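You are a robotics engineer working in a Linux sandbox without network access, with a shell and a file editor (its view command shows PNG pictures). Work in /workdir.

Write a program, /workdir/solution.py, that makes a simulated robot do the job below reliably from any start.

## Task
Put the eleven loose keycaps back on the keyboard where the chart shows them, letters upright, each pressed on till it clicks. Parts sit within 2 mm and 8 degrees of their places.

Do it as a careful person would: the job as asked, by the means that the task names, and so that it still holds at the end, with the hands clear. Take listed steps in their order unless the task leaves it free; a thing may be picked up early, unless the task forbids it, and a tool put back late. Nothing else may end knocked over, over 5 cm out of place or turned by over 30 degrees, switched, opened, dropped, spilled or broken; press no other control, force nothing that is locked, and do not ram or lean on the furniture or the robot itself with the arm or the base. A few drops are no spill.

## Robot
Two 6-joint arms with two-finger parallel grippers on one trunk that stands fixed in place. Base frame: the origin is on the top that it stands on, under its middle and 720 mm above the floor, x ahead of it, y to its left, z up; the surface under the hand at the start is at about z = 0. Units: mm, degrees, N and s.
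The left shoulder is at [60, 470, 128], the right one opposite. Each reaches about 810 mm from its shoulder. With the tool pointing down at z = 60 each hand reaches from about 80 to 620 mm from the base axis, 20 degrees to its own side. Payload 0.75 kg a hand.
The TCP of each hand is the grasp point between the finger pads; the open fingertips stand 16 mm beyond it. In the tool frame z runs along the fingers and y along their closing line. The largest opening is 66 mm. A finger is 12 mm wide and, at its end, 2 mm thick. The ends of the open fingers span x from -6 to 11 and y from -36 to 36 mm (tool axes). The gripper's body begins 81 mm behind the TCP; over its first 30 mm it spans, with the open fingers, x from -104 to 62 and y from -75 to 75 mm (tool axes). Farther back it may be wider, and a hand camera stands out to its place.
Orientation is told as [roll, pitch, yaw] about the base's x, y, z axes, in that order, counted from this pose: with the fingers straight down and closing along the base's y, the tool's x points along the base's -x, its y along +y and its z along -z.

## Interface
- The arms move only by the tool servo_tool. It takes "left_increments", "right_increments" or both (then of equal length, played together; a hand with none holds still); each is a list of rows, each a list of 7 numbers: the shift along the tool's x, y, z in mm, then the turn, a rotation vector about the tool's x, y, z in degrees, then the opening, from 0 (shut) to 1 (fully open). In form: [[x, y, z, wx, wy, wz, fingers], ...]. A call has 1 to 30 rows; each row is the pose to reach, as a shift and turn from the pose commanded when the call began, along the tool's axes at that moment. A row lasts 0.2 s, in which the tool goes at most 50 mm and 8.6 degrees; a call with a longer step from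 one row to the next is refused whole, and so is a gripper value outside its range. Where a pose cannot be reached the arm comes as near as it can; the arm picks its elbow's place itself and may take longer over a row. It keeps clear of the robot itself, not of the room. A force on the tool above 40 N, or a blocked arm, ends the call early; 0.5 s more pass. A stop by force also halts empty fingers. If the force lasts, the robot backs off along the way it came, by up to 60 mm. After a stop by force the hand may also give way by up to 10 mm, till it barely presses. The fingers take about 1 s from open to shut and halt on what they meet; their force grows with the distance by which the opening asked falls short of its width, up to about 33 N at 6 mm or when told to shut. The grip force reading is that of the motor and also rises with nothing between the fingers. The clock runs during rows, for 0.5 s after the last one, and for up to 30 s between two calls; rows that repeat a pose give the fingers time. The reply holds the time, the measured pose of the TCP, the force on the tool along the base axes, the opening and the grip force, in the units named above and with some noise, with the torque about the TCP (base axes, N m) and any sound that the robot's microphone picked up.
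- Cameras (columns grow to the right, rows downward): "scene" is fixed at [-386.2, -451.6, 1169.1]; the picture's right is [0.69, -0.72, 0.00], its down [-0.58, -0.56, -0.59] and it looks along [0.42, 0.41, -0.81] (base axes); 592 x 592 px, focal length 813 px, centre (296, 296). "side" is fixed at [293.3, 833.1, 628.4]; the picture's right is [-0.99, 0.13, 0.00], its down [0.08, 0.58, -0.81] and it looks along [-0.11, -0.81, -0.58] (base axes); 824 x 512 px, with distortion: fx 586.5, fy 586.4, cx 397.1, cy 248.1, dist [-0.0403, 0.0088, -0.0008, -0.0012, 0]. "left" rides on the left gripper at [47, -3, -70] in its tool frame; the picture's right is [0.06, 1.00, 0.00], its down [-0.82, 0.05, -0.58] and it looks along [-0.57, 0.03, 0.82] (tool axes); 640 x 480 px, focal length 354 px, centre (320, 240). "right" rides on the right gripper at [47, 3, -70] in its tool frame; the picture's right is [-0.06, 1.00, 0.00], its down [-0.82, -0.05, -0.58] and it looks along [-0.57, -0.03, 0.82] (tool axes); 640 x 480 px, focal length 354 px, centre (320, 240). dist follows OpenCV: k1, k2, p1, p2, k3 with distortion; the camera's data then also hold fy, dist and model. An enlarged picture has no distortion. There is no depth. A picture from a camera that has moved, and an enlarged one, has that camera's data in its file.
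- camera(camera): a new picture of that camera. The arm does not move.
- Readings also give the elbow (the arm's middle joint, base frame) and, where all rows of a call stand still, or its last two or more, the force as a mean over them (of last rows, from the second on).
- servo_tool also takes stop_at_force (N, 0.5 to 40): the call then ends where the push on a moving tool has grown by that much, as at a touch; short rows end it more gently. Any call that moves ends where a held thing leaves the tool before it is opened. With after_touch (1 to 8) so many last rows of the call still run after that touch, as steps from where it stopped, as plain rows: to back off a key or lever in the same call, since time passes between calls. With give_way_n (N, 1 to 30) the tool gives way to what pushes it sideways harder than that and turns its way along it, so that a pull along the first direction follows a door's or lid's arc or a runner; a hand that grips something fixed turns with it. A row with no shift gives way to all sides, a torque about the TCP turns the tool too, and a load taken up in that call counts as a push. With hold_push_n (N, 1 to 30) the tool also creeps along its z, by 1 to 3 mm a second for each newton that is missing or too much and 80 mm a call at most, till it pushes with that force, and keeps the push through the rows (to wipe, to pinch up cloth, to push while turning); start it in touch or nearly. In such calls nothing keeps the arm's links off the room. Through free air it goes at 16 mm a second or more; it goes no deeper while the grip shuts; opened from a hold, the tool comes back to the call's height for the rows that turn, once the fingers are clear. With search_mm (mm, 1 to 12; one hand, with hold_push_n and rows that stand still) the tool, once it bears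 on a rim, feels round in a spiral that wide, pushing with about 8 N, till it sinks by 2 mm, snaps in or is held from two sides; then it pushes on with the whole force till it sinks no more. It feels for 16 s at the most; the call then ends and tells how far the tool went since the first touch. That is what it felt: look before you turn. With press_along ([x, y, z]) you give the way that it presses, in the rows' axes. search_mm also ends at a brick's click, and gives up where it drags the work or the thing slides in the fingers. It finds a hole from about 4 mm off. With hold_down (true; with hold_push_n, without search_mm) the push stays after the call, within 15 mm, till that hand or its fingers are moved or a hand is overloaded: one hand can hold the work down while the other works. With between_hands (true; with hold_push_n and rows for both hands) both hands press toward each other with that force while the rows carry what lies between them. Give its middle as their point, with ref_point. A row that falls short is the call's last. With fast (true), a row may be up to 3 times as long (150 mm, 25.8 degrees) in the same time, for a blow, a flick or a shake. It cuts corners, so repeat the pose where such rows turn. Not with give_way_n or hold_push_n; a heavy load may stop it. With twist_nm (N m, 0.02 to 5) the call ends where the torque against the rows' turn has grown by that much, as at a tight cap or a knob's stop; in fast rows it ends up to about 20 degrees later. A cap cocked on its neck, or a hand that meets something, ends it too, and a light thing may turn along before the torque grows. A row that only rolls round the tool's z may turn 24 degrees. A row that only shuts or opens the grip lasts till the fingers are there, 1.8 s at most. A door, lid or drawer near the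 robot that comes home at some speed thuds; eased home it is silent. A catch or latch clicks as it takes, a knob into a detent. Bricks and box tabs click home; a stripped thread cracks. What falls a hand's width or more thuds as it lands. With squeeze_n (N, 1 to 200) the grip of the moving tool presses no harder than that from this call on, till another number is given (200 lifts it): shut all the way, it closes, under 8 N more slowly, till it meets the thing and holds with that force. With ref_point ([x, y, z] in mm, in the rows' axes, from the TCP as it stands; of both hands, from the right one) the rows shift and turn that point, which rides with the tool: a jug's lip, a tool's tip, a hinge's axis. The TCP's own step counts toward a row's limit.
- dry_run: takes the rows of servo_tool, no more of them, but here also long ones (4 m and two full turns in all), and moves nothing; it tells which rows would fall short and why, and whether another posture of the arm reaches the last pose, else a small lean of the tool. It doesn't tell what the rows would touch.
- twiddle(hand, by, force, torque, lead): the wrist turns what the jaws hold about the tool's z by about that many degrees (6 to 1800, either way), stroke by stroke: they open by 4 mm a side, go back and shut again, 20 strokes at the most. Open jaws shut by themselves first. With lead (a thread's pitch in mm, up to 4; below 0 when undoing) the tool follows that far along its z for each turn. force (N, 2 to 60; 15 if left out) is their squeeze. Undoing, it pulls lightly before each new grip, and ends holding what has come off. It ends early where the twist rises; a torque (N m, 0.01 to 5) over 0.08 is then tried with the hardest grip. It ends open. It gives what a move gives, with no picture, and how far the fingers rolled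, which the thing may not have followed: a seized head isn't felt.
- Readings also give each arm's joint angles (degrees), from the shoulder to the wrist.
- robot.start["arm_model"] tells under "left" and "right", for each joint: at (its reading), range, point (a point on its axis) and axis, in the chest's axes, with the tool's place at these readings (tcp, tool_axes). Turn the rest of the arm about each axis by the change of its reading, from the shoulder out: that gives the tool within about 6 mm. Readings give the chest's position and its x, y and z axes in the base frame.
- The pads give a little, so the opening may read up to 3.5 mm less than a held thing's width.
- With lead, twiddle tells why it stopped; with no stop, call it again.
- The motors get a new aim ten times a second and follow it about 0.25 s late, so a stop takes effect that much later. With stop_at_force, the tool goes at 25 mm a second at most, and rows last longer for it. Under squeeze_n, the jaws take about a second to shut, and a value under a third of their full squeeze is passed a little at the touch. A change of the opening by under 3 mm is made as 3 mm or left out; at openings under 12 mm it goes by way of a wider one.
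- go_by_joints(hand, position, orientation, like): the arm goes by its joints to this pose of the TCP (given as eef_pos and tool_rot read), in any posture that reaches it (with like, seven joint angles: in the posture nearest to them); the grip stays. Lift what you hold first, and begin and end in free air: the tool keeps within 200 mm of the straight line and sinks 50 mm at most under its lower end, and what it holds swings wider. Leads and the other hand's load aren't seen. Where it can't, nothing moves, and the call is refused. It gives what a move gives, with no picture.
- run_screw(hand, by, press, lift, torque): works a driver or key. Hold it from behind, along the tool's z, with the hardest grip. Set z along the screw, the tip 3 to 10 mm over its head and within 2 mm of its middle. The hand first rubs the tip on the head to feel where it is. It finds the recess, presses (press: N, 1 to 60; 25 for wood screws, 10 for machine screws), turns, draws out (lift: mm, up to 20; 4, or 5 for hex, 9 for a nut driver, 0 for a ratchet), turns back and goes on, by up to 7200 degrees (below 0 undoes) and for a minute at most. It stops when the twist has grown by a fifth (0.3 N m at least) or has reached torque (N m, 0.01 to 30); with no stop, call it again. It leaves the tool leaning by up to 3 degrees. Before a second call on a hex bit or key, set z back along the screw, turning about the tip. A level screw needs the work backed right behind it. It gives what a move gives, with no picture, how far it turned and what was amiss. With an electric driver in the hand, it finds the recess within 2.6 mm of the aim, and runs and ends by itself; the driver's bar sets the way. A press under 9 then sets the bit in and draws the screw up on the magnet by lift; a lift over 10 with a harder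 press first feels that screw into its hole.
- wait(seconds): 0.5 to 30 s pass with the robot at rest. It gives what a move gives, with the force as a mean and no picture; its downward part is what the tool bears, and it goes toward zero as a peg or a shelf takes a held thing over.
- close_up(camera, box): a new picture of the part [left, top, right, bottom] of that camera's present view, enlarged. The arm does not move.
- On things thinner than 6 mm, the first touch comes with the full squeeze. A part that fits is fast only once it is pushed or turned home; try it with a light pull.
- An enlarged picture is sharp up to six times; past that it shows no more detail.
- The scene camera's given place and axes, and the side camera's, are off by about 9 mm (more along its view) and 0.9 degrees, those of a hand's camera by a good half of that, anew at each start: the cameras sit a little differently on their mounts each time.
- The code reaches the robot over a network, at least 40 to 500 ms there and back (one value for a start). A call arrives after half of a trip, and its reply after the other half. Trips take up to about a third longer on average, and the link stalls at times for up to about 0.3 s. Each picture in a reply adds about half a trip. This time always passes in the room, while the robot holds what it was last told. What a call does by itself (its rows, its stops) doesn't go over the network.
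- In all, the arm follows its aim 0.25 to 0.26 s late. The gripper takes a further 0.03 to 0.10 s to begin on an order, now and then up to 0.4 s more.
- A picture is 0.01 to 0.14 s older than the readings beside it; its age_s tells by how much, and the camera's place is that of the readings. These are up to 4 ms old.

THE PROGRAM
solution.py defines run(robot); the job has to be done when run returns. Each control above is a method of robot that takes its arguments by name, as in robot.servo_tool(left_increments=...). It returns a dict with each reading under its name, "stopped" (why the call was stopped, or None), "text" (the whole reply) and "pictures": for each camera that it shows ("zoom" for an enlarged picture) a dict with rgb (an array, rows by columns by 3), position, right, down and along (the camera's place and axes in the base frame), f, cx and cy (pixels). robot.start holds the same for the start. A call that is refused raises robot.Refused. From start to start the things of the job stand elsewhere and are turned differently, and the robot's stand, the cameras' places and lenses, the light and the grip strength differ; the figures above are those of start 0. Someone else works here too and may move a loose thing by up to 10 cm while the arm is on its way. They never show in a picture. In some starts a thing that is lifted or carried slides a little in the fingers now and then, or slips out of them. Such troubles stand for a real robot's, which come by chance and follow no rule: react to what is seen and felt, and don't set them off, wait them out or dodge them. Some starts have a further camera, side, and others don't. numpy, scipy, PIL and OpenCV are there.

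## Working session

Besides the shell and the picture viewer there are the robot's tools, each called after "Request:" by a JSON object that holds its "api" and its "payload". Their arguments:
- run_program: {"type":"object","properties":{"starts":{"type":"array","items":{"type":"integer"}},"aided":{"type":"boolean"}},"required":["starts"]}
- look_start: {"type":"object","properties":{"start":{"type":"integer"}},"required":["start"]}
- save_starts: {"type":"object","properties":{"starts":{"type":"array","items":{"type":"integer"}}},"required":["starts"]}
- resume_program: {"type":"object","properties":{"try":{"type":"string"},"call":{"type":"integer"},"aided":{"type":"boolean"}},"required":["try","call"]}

Start 0 reads:
clock: 0.0
left_eef_pos: [350.0, 46.3, 217.2]
left_tool_rot: [0.8, 0.6, -0.3]
left_ft_force: [0.3, 0.0, -0.8]
left_wrist_torque: [0.01, -0.04, -0.01]
left_finger_gap: 66.0
left_grip_force: 0.0
left_joint angles: [55.6, 37.3, 0.0, 36.0, 0.1, 107.7, 55.3]
left_elbow: [190.1, 281.1, 330.0]
right_eef_pos: [364.9, -201.1, 219.0]
right_tool_rot: [-0.5, 0.7, 0.2]
right_ft_force: [0.2, -0.1, 0.0]
right_wrist_torque: [-0.01, 0.02, -0.03]
right_finger_gap: 66.0
right_grip_force: 0.0
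right_joint angles: [41.4, 9.8, 0.0, 79.3, 0.1, 91.8, 41.1]
right_elbow: [142.0, -397.9, 414.1]
chest position: [0.0, 0.2, 128.0]
chest axes: [[1.0, 0.0, 0.0], [0.0, 1.0, 0.0], [0.0, 0.0, 1.0]]
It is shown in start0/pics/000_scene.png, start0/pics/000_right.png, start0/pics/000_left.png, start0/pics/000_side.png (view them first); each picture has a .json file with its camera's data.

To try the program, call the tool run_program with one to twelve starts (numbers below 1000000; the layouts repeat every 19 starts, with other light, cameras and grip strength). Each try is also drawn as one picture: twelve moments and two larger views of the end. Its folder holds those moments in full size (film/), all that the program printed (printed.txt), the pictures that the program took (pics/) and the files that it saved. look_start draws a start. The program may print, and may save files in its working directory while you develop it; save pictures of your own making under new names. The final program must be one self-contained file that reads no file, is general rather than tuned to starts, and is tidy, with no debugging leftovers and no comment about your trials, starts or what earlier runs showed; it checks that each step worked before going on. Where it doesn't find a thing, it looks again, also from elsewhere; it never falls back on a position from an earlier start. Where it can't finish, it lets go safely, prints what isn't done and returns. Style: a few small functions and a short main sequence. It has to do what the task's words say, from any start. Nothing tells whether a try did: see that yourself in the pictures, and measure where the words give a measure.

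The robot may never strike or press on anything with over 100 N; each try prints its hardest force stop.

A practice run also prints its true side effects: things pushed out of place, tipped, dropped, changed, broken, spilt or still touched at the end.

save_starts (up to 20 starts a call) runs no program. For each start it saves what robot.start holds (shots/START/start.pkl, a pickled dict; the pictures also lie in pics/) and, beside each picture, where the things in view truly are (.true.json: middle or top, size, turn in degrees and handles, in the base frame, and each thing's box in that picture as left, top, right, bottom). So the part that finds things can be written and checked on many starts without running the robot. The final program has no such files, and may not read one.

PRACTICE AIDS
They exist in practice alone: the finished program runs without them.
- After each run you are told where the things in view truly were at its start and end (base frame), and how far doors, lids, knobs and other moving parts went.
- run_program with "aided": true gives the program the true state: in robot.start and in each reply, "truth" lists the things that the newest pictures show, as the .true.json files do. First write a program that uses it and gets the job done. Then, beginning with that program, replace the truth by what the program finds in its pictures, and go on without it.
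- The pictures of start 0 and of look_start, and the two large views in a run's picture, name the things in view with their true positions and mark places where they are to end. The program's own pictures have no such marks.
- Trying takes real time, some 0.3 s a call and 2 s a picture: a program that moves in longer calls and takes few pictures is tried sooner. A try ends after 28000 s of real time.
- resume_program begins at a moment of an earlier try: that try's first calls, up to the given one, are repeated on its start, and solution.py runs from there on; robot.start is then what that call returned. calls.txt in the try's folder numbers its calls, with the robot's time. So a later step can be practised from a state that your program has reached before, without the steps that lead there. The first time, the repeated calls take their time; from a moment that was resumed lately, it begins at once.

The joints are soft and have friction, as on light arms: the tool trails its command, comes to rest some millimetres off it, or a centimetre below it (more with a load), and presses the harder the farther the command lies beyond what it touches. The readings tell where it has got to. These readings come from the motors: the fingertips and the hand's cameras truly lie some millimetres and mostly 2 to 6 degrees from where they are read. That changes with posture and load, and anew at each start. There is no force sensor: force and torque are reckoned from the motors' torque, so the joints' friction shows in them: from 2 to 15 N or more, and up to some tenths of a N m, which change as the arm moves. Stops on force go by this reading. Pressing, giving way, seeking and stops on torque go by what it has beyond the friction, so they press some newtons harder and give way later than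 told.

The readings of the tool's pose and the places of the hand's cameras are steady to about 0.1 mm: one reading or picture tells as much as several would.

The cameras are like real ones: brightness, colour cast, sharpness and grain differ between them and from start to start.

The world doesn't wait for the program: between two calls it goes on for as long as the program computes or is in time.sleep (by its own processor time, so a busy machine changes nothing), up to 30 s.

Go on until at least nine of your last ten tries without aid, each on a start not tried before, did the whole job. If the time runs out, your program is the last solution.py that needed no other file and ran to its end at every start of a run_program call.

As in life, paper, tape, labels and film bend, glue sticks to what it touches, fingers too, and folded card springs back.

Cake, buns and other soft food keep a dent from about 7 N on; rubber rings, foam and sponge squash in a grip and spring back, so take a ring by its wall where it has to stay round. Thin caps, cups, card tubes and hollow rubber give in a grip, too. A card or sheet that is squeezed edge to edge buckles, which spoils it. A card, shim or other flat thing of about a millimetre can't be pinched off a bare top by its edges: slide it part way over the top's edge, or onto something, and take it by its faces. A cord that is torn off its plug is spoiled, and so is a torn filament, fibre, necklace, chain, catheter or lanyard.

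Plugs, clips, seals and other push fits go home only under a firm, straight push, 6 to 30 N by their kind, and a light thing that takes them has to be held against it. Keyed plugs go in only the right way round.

```bash
cd /workdir; ls -laR . | head -100; nproc; free -g; python3 -c "import cv2, scipy, numpy; print(cv2.__version__, scipy.__version__, numpy.__version__)"; pip list 2>/dev/null
```

```text
.:
total 16
drwxr-xr-x  4 agent agent 4096 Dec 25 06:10 .
drwxr-xr-x 22 root  root  4096 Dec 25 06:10 ..
drwxr-xr-x  2 agent agent 4096 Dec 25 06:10 pics
drwxr-xr-x  3 agent agent 4096 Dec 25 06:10 start0

./pics:
total 8
drwxr-xr-x 2 agent agent 4096 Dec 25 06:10 .
drwxr-xr-x 4 agent agent 4096 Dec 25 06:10 ..

./start0:
total 12
drwxr-xr-x 3 agent agent 4096 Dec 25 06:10 .
drwxr-xr-x 4 agent agent 4096 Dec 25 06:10 ..
drwxr-xr-x 2 agent agent 4096 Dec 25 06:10 pics

./start0/pics:
total 1804
drwxr-xr-x 2 agent agent   4096 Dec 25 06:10 .
drwxr-xr-x 3 agent agent   4096 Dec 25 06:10 ..
-rw-r--r-- 1 agent agent    193 Jan  1  1970 000_left.json
-rw-r--r-- 1 agent agent 433833 Jan  1  1970 000_left.png
-rw-r--r-- 1 agent agent    198 Jan  1  1970 000_right.json
-rw-r--r-- 1 agent agent 359941 Jan  1  1970 000_right.png
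-rw-r--r-- 1 agent agent    197 Jan  1  1970 000_scene.json
-rw-r--r-- 1 agent agent 521921 Jan  1  1970 000_scene.png
-rw-r--r-- 1 agent agent    275 Jan  1  1970 000_side.json
-rw-r--r-- 1 agent agent 500537 Jan  1  1970 000_side.png
2
               total        used        free      shared  buff/cache   available
Mem:               3           0           3           0           0           3
Swap:              0           0           0
4.12.0 1.16.1 2.3.5
```

View /workdir/start0/pics/000_scene.png

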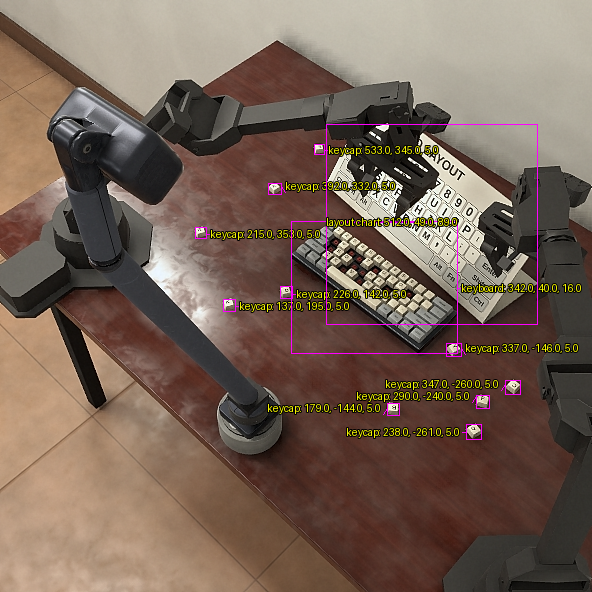

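View /workdir/start0/pics/000_right.png

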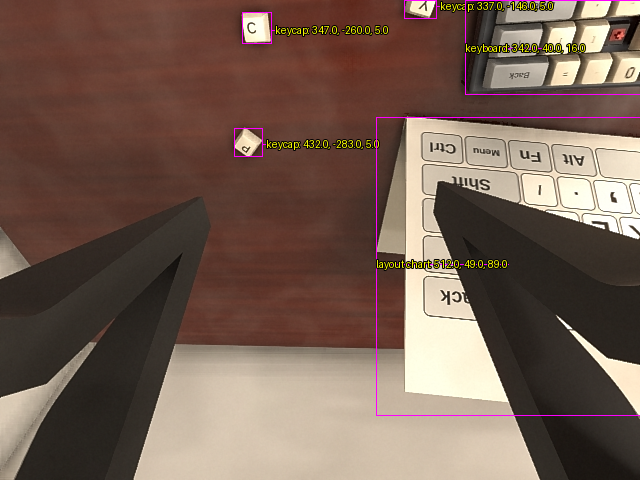

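View /workdir/start0/pics/000_left.png

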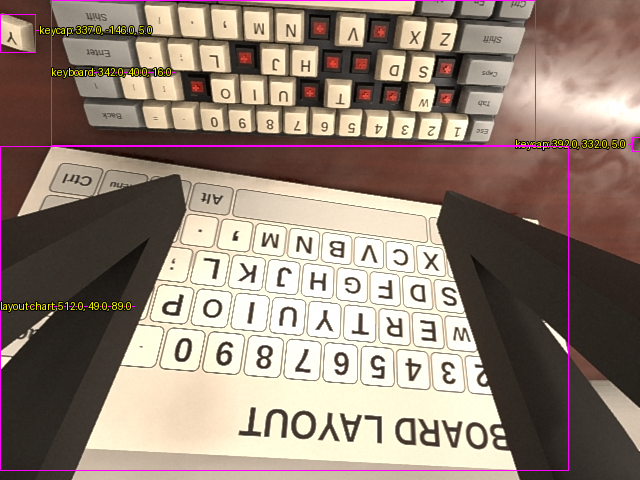

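View /workdir/start0/pics/000_side.png

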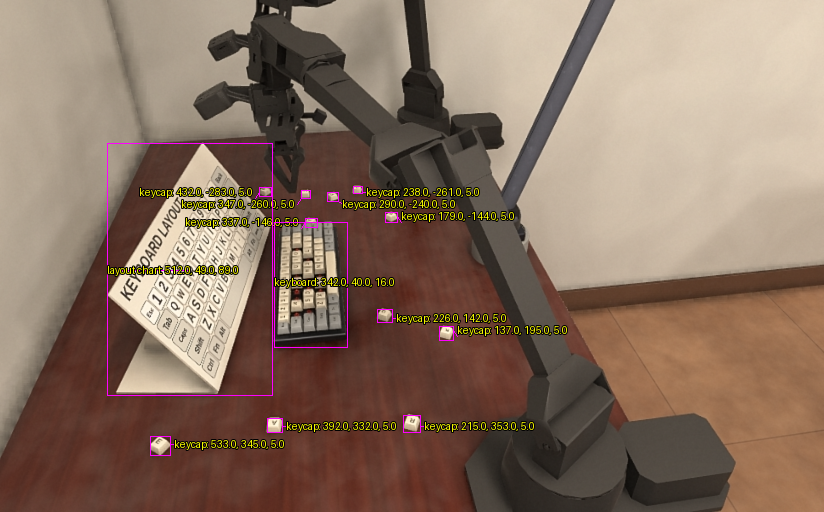

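Request:
{"api": "save_starts", "payload": {"starts": [0,1,2,3,4,5,6,7,8,9,10,11,12,13,14,15,16,17,18]}}

```text
shots/0: start.pkl, pics/000_scene.true.json, pics/000_right.true.json, pics/000_left.true.json, pics/000_side.true.json
shots/1: start.pkl, pics/000_scene.true.json, pics/000_right.true.json, pics/000_left.true.json, pics/000_side.true.json
shots/2: start.pkl, pics/000_scene.true.json, pics/000_right.true.json, pics/000_left.true.json, pics/000_side.true.json
shots/3: start.pkl, pics/000_scene.true.json, pics/000_right.true.json, pics/000_left.true.json, pics/000_side.true.json
shots/4: start.pkl, pics/000_scene.true.json, pics/000_right.true.json, pics/000_left.true.json, pics/000_side.true.json
shots/5: start.pkl, pics/000_scene.true.json, pics/000_right.true.json, pics/000_left.true.json, pics/000_side.true.json
shots/6: start.pkl, pics/000_scene.true.json, pics/000_right.true.json, pics/000_left.true.json, pics/000_side.true.json
shots/7: start.pkl, pics/000_scene.true.json, pics/000_right.true.json, pics/000_left.true.json, pics/000_side.true.json
shots/8: start.pkl, pics/000_scene.true.json, pics/000_right.true.json, pics/000_left.true.json, pics/000_side.true.json
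shots/9: start.pkl, pics/000_scene.true.json, pics/000_right.true.json, pics/000_left.true.json, pics/000_side.true.json
shots/10: start.pkl, pics/000_scene.true.json, pics/000_right.true.json, pics/000_left.true.json, pics/000_side.true.json
shots/11: start.pkl, pics/000_scene.true.json, pics/000_right.true.json, pics/000_left.true.json, pics/000_side.true.json
shots/12: start.pkl, pics/000_scene.true.json, pics/000_right.true.json, pics/000_left.true.json, pics/000_side.true.json
shots/13: start.pkl, pics/000_scene.true.json, pics/000_right.true.json, pics/000_left.true.json, pics/000_side.true.json
shots/14: start.pkl, pics/000_scene.true.json, pics/000_right.true.json, pics/000_left.true.json, pics/000_side.true.json
shots/15: start.pkl, pics/000_scene.true.json, pics/000_right.true.json, pics/000_left.true.json, pics/000_side.true.json
shots/16: start.pkl, pics/000_scene.true.json, pics/000_right.true.json, pics/000_left.true.json, pics/000_side.true.json
shots/17: start.pkl, pics/000_scene.true.json, pics/000_right.true.json, pics/000_left.true.json, pics/000_side.true.json
shots/18: start.pkl, pics/000_scene.true.json, pics/000_right.true.json, pics/000_left.true.json, pics/000_side.true.json
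```

```bash
cd /workdir; ls shots/1 shots/1/pics; cat shots/0/pics/000_scene.true.json; echo; python3 -c "
import pickle
d=pickle.load(open('shots/0/start.pkl','rb'))
for k,v in d.items():
    if k=='pictures':
        for c,p in v.items(): print(c,{a:(b.shape if hasattr(b,'shape') and len(b.shape)==3 else b) for a,b in p.items()})
    else: print(k,':',v)
"
```

```text
shots/1:
pics
start.pkl

shots/1/pics:
000_left.json
000_left.png
000_left.true.json
000_right.json
000_right.png
000_right.true.json
000_scene.json
000_scene.png
000_scene.true.json
000_side.json
000_side.png
000_side.true.json
{"time_s": 0.0, "things": [{"name": "keycap", "centre": [238.0, -261.0, 5.0], "size": [18.0, 18.0, 10.0], "yaw": -15.0, "tilt": 0, "foot_top_z": [0.0, 10.0], "box": [466, 424, 481, 439]}, {"name": "keycap", "centre": [533.0, 345.0, 5.0], "size": [18.0, 18.0, 10.0], "yaw": 143.0, "tilt": 0, "foot_top_z": [0.0, 10.0], "box": [314, 144, 324, 154]}, {"name": "keycap", "centre": [215.0, 353.0, 5.0], "size": [18.0, 18.0, 10.0], "yaw": -26.0, "tilt": 0, "foot_top_z": [0.0, 10.0], "box": [195, 227, 206, 238]}, {"name": "keycap", "centre": [337.0, -146.0, 5.0], "size": [18.0, 18.0, 10.0], "yaw": -107.0, "tilt": 0, "foot_top_z": [0.0, 10.0], "box": [446, 343, 461, 356]}, {"name": "keycap", "centre": [432.0, -283.0, 5.0], "size": [18.0, 18.0, 10.0], "yaw": -132.0, "tilt": 0, "foot_top_z": [0.0, 10.0]}, {"name": "keycap", "centre": [392.0, 332.0, 5.0], "size": [18.0, 18.0, 10.0], "yaw": -7.0, "tilt": 0, "foot_top_z": [0.0, 10.0], "box": [268, 183, 281, 194]}, {"name": "keycap", "centre": [290.0, -240.0, 5.0], "size": [18.0, 18.0, 10.0], "yaw": -65.0, "tilt": 0, "foot_top_z": [0.0, 10.0], "box": [476, 395, 489, 408]}, {"name": "keycap", "centre": [226.0, 142.0, 5.0], "size": [18.0, 18.0, 10.0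], "yaw": 149.0, "tilt": 0, "foot_top_z": [0.0, 10.0], "box": [280, 286, 292, 298]}, {"name": "keycap", "centre": [137.0, 195.0, 5.0], "size": [18.0, 18.0, 10.0], "yaw": -28.0, "tilt": 0, "foot_top_z": [0.0, 10.0], "box": [223, 299, 235, 311]}, {"name": "keycap", "centre": [347.0, -260.0, 5.0], "size": [18.0, 18.0, 10.0], "yaw": 89.0, "tilt": 0, "foot_top_z": [0.0, 10.0], "box": [505, 380, 520, 394]}, {"name": "keycap", "centre": [179.0, -144.0, 5.0], "size": [18.0, 18.0, 10.0], "yaw": 128.0, "tilt": 0, "foot_top_z": [0.0, 10.0], "box": [387, 403, 399, 415]}, {"name": "keyboard", "centre": [342.0, 40.0, 16.0], "size": [298.0, 108.0, 32.0], "yaw": -90.0, "tilt": 0, "foot_top_z": [0.0, 32.0], "box": [291, 221, 457, 353]}, {"name": "layout chart", "centre": [512.0, 49.0, 89.0], "size": [420.0, 143.0, 179.0], "yaw": -98.0, "tilt": 0, "foot_top_z": [0.0, 179.0], "box": [326, 124, 537, 324]}]}
stopped : None
text : clock: 0.0
left_eef_pos: [350.0, 46.3, 217.2]
left_tool_rot: [0.8, 0.6, -0.3]
left_ft_force: [0.3, 0.0, -0.8]
left_wrist_torque: [0.01, -0.04, -0.01]
left_finger_gap: 66.0
left_grip_force: 0.0
left_joint angles: [55.6, 37.3, 0.0, 36.0, 0.1, 107.7, 55.3]
left_elbow: [190.1, 281.1, 330.0]
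right_eef_pos: [364.9, -201.1, 219.0]
right_tool_rot: [-0.5, 0.7, 0.2]
right_ft_force: [0.2, -0.1, 0.0]
right_wrist_torque: [-0.01, 0.02, -0.03]
right_finger_gap: 66.0
right_grip_force: 0.0
right_joint angles: [41.4, 9.8, 0.0, 79.3, 0.1, 91.8, 41.1]
right_elbow: [142.0, -397.9, 414.1]
chest position: [0.0, 0.2, 128.0]
chest axes: [[1.0, 0.0, 0.0], [0.0, 1.0, 0.0], [0.0, 0.0, 1.0]]
clock : 0.0
left_eef_pos : [350.0, 46.3, 217.2]
left_tool_rot : [0.8, 0.6, -0.3]
left_ft_force : [0.3, 0.0, -0.8]
left_wrist_torque : [0.01, -0.04, -0.01]
left_finger_gap : 66.0
left_grip_force : 0.0
left_joint angles : [55.6, 37.3, 0.0, 36.0, 0.1, 107.7, 55.3]
left_elbow : [190.1, 281.1, 330.0]
right_eef_pos : [364.9, -201.1, 219.0]
right_tool_rot : [-0.5, 0.7, 0.2]
right_ft_force : [0.2, -0.1, 0.0]
right_wrist_torque : [-0.01, 0.02, -0.03]
right_finger_gap : 66.0
right_grip_force : 0.0
right_joint angles : [41.4, 9.8, 0.0, 79.3, 0.1, 91.8, 41.1]
right_elbow : [142.0, -397.9, 414.1]
chest position : [0.0, 0.2, 128.0]
chest axes : [[1.0, 0.0, 0.0], [0.0, 1.0, 0.0], [0.0, 0.0, 1.0]]
scene {'position': array([-386.2, -451.6, 1169.1]), 'right': array([ 0.6918, -0.7221,  0.    ]), 'down': array([-0.5838, -0.5593, -0.5885]), 'along': array([ 0.425 ,  0.4071, -0.8085]), 'f': 813.3, 'cx': 296.0, 'cy': 296.0, 'age_s': 0.027, 'rgb': (592, 592, 3)}
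right {'position': array([ 317.9, -197.5,  288.6]), 'right': array([ 0.0552,  0.9984, -0.0063]), 'down': array([ 0.8239, -0.0419,  0.5653]), 'along': array([ 0.5641, -0.0363, -0.8249]), 'f': 354.5, 'cx': 320.0, 'cy': 240.0, 'age_s': 0.029, 'rgb': (480, 640, 3)}
left {'position': array([303.6,  42.4, 287.9]), 'right': array([-0.0554,  0.9983,  0.0167]), 'down': array([0.8225, 0.0362, 0.5676]), 'along': array([ 0.566 ,  0.0452, -0.8231]), 'f': 354.5, 'cx': 320.0, 'cy': 240.0, 'age_s': 0.053, 'rgb': (480, 640, 3)}
side {'position': array([293.3, 833.1, 628.4]), 'right': array([-0.9912,  0.1321,  0.    ]), 'down': array([ 0.0766,  0.5751, -0.8145]), 'along': array([-0.1076, -0.8073, -0.5802]), 'f': 586.5, 'cx': 397.1, 'cy': 248.1, 'fy': 586.4, 'dist': array([-0.0403,  0.0088, -0.0008, -0.0012,  0.    ]), 'model': 'radial', 'age_s': 0.032, 'rgb': (512, 824, 3)}
arm_model : {'left': {'at': [55.6, 37.33, 0.0, 35.95, 0.07, 107.72, 55.3], 'range': [[-175.0, 175.0], [-104.0, 70.0], [0.0, 0.0], [2.0, 178.0], [-175.0, 175.0], [-105.0, 126.0], [-175.0, 175.0]], 'point': [[60.0, 470.0, -48.0], [60.0, 470.0, 0.0], [60.0, 470.0, 0.0], [189.5, 280.8, 202.5], [297.8, 122.8, 260.0], [351.9, 43.8, 288.8], [350.7, 45.2, 184.1]], 'axis': [[0.0, 0.0, -1.0], [0.8251, 0.565, 0.0], [0.0, 0.0, 0.0], [0.8251, 0.565, 0.0], [-0.5411, 0.7902, -0.2877], [0.8253, 0.5647, -0.0012], [0.0108, -0.0137, 0.9998]], 'slides': [False, False, False, False, False, False, False], 'tcp': [349.8, 46.5, 89.1], 'tool_axes': [[-0.9999, 0.0046, 0.0101], [0.0047, 0.9999, 0.0137], [-0.01, 0.0137, -0.9999]]}, 'right': {'at': [41.36, 9.76, 0.0, 79.31, 0.13, 91.8, 41.08], 'range': [[-175.0, 175.0], [-104.0, 70.0], [0.0, 0.0], [2.0, 178.0], [-175.0, 175.0], [-105.0, 126.0], [-175.0, 175.0]], 'point': [[60.0, -470.0, -48.0], [60.0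, -470.0, 0.0], [60.0, -470.0, 0.0], [142.2, -397.6, 285.6], [292.3, -265.5, 288.9], [367.4, -199.4, 290.5], [366.0, -200.3, 185.7]], 'axis': [[0.0, 0.0, 1.0], [-0.6608, 0.7506, 0.0], [0.0, 0.0, 0.0], [-0.6608, 0.7506, 0.0], [0.7505, 0.6607, 0.0163], [-0.6608, 0.7506, 0.0023], [-0.0129, -0.0082, -0.9999]], 'slides': [False, False, False, False, False, False, False], 'tcp': [364.9, -201.1, 90.8], 'tool_axes': [[-0.9999, -0.0041, 0.0121], [-0.0042, 1.0, -0.0082], [-0.0121, -0.0082, -0.9999]]}}
```

```bash
cd /workdir; python3 -c "
import pickle,numpy as np,cv2
for cam,name in (('scene','m_scene'),):
  for part in range(3):
    ims=[]
    for s in range(part*6,min(part*6+6,19)):
        d=pickle.load(open(f'shots/{s}/start.pkl','rb'))
        im=d['pictures'][cam]['rgb'][:,:,::-1].copy()
        im=cv2.resize(im,(592,592))
        cv2.putText(im,str(s),(10,30),0,1,(0,255,0),2)
        ims.append(im)
    cv2.imwrite(f'/tmp/{name}{part}.png',np.vstack([np.hstack(ims[:3]),np.hstack(ims[3:6])]))
for s in range(19):
    d=pickle.load(open(f'shots/{s}/start.pkl','rb'))
    print(s,{c:(p['rgb'].shape[:2],p['f'],p['position']) for c,p in d['pictures'].items()}, d['left_eef_pos'],d['right_eef_pos'])
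"
```

```text
0 {'scene': ((592, 592), 813.3, array([-386.2, -451.6, 1169.1])), 'right': ((480, 640), 354.5, array([ 317.9, -197.5,  288.6])), 'left': ((480, 640), 354.5, array([303.6,  42.4, 287.9])), 'side': ((512, 824), 586.5, array([293.3, 833.1, 628.4]))} [350.0, 46.3, 217.2] [364.9, -201.1, 219.0]
1 {'scene': ((592, 592), 775.1, array([220.1, 976.1, 391.6])), 'right': ((480, 640), 354.5, array([ 271.3, -151.7,  311.4])), 'left': ((480, 640), 354.5, array([292. ,  92.5, 289.1])), 'side': ((512, 824), 678.5, array([-421.6, -444.6,  655.6]))} [338.9, 95.5, 218.3] [317.8, -155.0, 241.6]
2 {'scene': ((592, 592), 686.7, array([538.7, 839.4, 664.2])), 'right': ((480, 640), 354.5, array([ 264.6, -162.4,  359. ])), 'left': ((480, 640), 354.5, array([300.6,  58.9, 287.9])), 'side': ((512, 824), 671.8, array([   3.6,   83.8, 1155.9]))} [346.8, 63.2, 216.9] [311.7, -166.0, 289.3]
3 {'scene': ((592, 592), 646.9, array([-115.2, -174.3,  991.4])), 'right': ((480, 640), 354.5, array([ 256.1, -286.1,  408.3])), 'left': ((480, 640), 354.5, array([303.2,  32.2, 287.9])), 'side': ((512, 824), 659.6, array([-396.5,  535.8,  631.9]))} [350.3, 35.2, 216.8] [302.2, -289.6, 338.8]
4 {'scene': ((592, 592), 688.6, array([-196.7,  705.7,  719.2])), 'right': ((480, 640), 354.5, array([ 230.7, -216.5,  379.8])), 'left': ((480, 640), 354.5, array([304.3,  29.6, 287.8])), 'side': ((512, 824), 667.7, array([-202.5,  -59.5, 1035.3]))} [351.1, 32.4, 217.0] [277.0, -219.1, 310.0]
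5 {'scene': ((592, 592), 772.8, array([465.9, 865.7, 302.9])), 'right': ((480, 640), 354.5, array([291.4, -98.4, 287.3])), 'left': ((480, 640), 354.5, array([273.3, 144.8, 289.1])), 'side': ((512, 824), 678.5, array([-409.2,  576.7,  486.6]))} [319.8, 147.4, 217.9] [337.6, -101.3, 217.4]
6 {'scene': ((592, 592), 761.2, array([118.2, 828.2, 371.6])), 'right': ((480, 640), 354.5, array([ 259.6, -282.3,  399.1])), 'left': ((480, 640), 354.5, array([238.6,  36.6, 340.1])), 'side': ((512, 824), 678.5, array([-350.1,  463.8,  703.1]))} [285.9, 39.9, 269.3] [305.7, -285.7, 329.2]
7 {'scene': ((592, 592), 726.4, array([144.8, 868.9, 477.5])), 'right': ((480, 640), 354.5, array([ 289.8, -243.9,  329.6])), 'left': ((480, 640), 354.5, array([241.6,  13.7, 286. ])), 'side': ((512, 824), 597.8, array([-185.9,   54.8, 1037.8]))} [287.9, 17.8, 216.6] [336.3, -247.7, 259.6]
8 {'scene': ((592, 592), 813.3, array([ 459.4, 1166.8,  611.2])), 'right': ((480, 640), 354.5, array([ 306.8, -216.5,  307.7])), 'left': ((480, 640), 354.5, array([298.4,  67.5, 288. ])), 'side': ((512, 824), 659.1, array([-312.9,  564.9,  788.8]))} [345.5, 70.5, 217.1] [354.7, -219.5, 239.1]
9 {'scene': ((592, 592), 704.4, array([383.7, 901. , 313.3])), 'right': ((480, 640), 354.5, array([ 309.7, -212.9,  288.8])), 'left': ((480, 640), 354.5, array([292. ,  94.3, 311.5])), 'side': ((512, 824), 678.5, array([-481.4,  882.6, 1398. ]))} [338.5, 98.4, 240.9] [356.7, -216.2, 219.1]
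10 {'scene': ((592, 592), 813.3, array([-336.9,  963.4,  793.2])), 'right': ((480, 640), 354.5, array([ 288.5, -245.6,  314.8])), 'left': ((480, 640), 354.5, array([298.5,  76. , 286.3])), 'side': ((512, 824), 669.4, array([ -54.5,    4.3, 1030.8]))} [342.9, 79.1, 217.5] [334.9, -248.5, 244.9]
11 {'scene': ((592, 592), 699.5, array([-468.6,  433.8,  519.8])), 'right': ((480, 640), 354.5, array([ 283.1, -253.3,  361.1])), 'left': ((480, 640), 354.5, array([240.5,  18. , 288.1])), 'side': ((512, 824), 572.1, array([464.9, 661.4, 645.3]))} [287.3, 21.3, 217.6] [329.7, -255.8, 291.2]
12 {'scene': ((592, 592), 567.4, array([203.8, 841.7, 319. ])), 'right': ((480, 640), 354.5, array([ 354.5, -443.4,  344.3])), 'left': ((480, 640), 354.5, array([240.4, -11. , 287. ])), 'side': ((512, 824), 639.4, array([-421.3,  579.7,  422. ]))} [287.9, -7.2, 216.2] [400.4, -446.6, 274.4]
13 {'scene': ((592, 592), 281.1, array([-96.1,  -7.2, 633. ])), 'right': ((480, 640), 354.5, array([ 265.6, -436.6,  322.9])), 'left': ((480, 640), 354.5, array([242.5,  -9.8, 287.4])), 'side': ((512, 824), 620.5, array([-146.6, -291.5, 1018.2]))} [288.7, -6.1, 216.4] [312.6, -439.4, 253.1]
14 {'scene': ((592, 592), 655.6, array([566.4, 796.7, 409.8])), 'right': ((480, 640), 354.5, array([ 322.1, -191.6,  288.3])), 'left': ((480, 640), 354.5, array([284.5, 120.1, 337.4])), 'side': ((512, 824), 678.5, array([-360.7,  745.2, 1010.2]))} [330.8, 123.3, 267.1] [368.8, -194.8, 218.6]
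15 {'scene': ((592, 592), 653.8, array([-65.2, 699.3, 722.3])), 'right': ((480, 640), 354.5, array([ 274. , -264.2,  351.1])), 'left': ((480, 640), 354.5, array([299.1,  63.3, 287.6])), 'side': ((512, 824), 651.0, array([ -98. ,   -4.3, 1062.3]))} [345.6, 67.6, 216.8] [320.7, -267.8, 281.3]
16 {'scene': ((592, 592), 717.8, array([-268.1, -347.7,  927.5])), 'right': ((480, 640), 354.5, array([ 278.3, -135.6,  317.7])), 'left': ((480, 640), 354.5, array([286.4, 109. , 288.8])), 'side': ((512, 824), 677.1, array([-107.2,  190.3, 1125.9]))} [333.6, 112.2, 217.8] [324.3, -139.1, 248.0]
17 {'scene': ((592, 592), 813.3, array([ 381.1, 1155.4,  644.6])), 'right': ((480, 640), 354.5, array([ 237. , -208.4,  384.2])), 'left': ((480, 640), 354.5, array([299.1,  64.4, 287.8])), 'side': ((512, 824), 678.5, array([-293.5,  659.5,  557.4]))} [345.7, 67.7, 217.2] [283.2, -211.6, 314.2]
18 {'scene': ((592, 592), 640.4, array([-130.3,  595.6,  833.6])), 'right': ((480, 640), 354.5, array([ 364.7, -281.8,  288.9])), 'left': ((480, 640), 354.5, array([296.3,  76.3, 288.2])), 'side': ((512, 824), 678.5, array([476.4, 891.4, 363.9]))} [342.8, 79.0, 217.4] [410.8, -284.5, 219.1]
```

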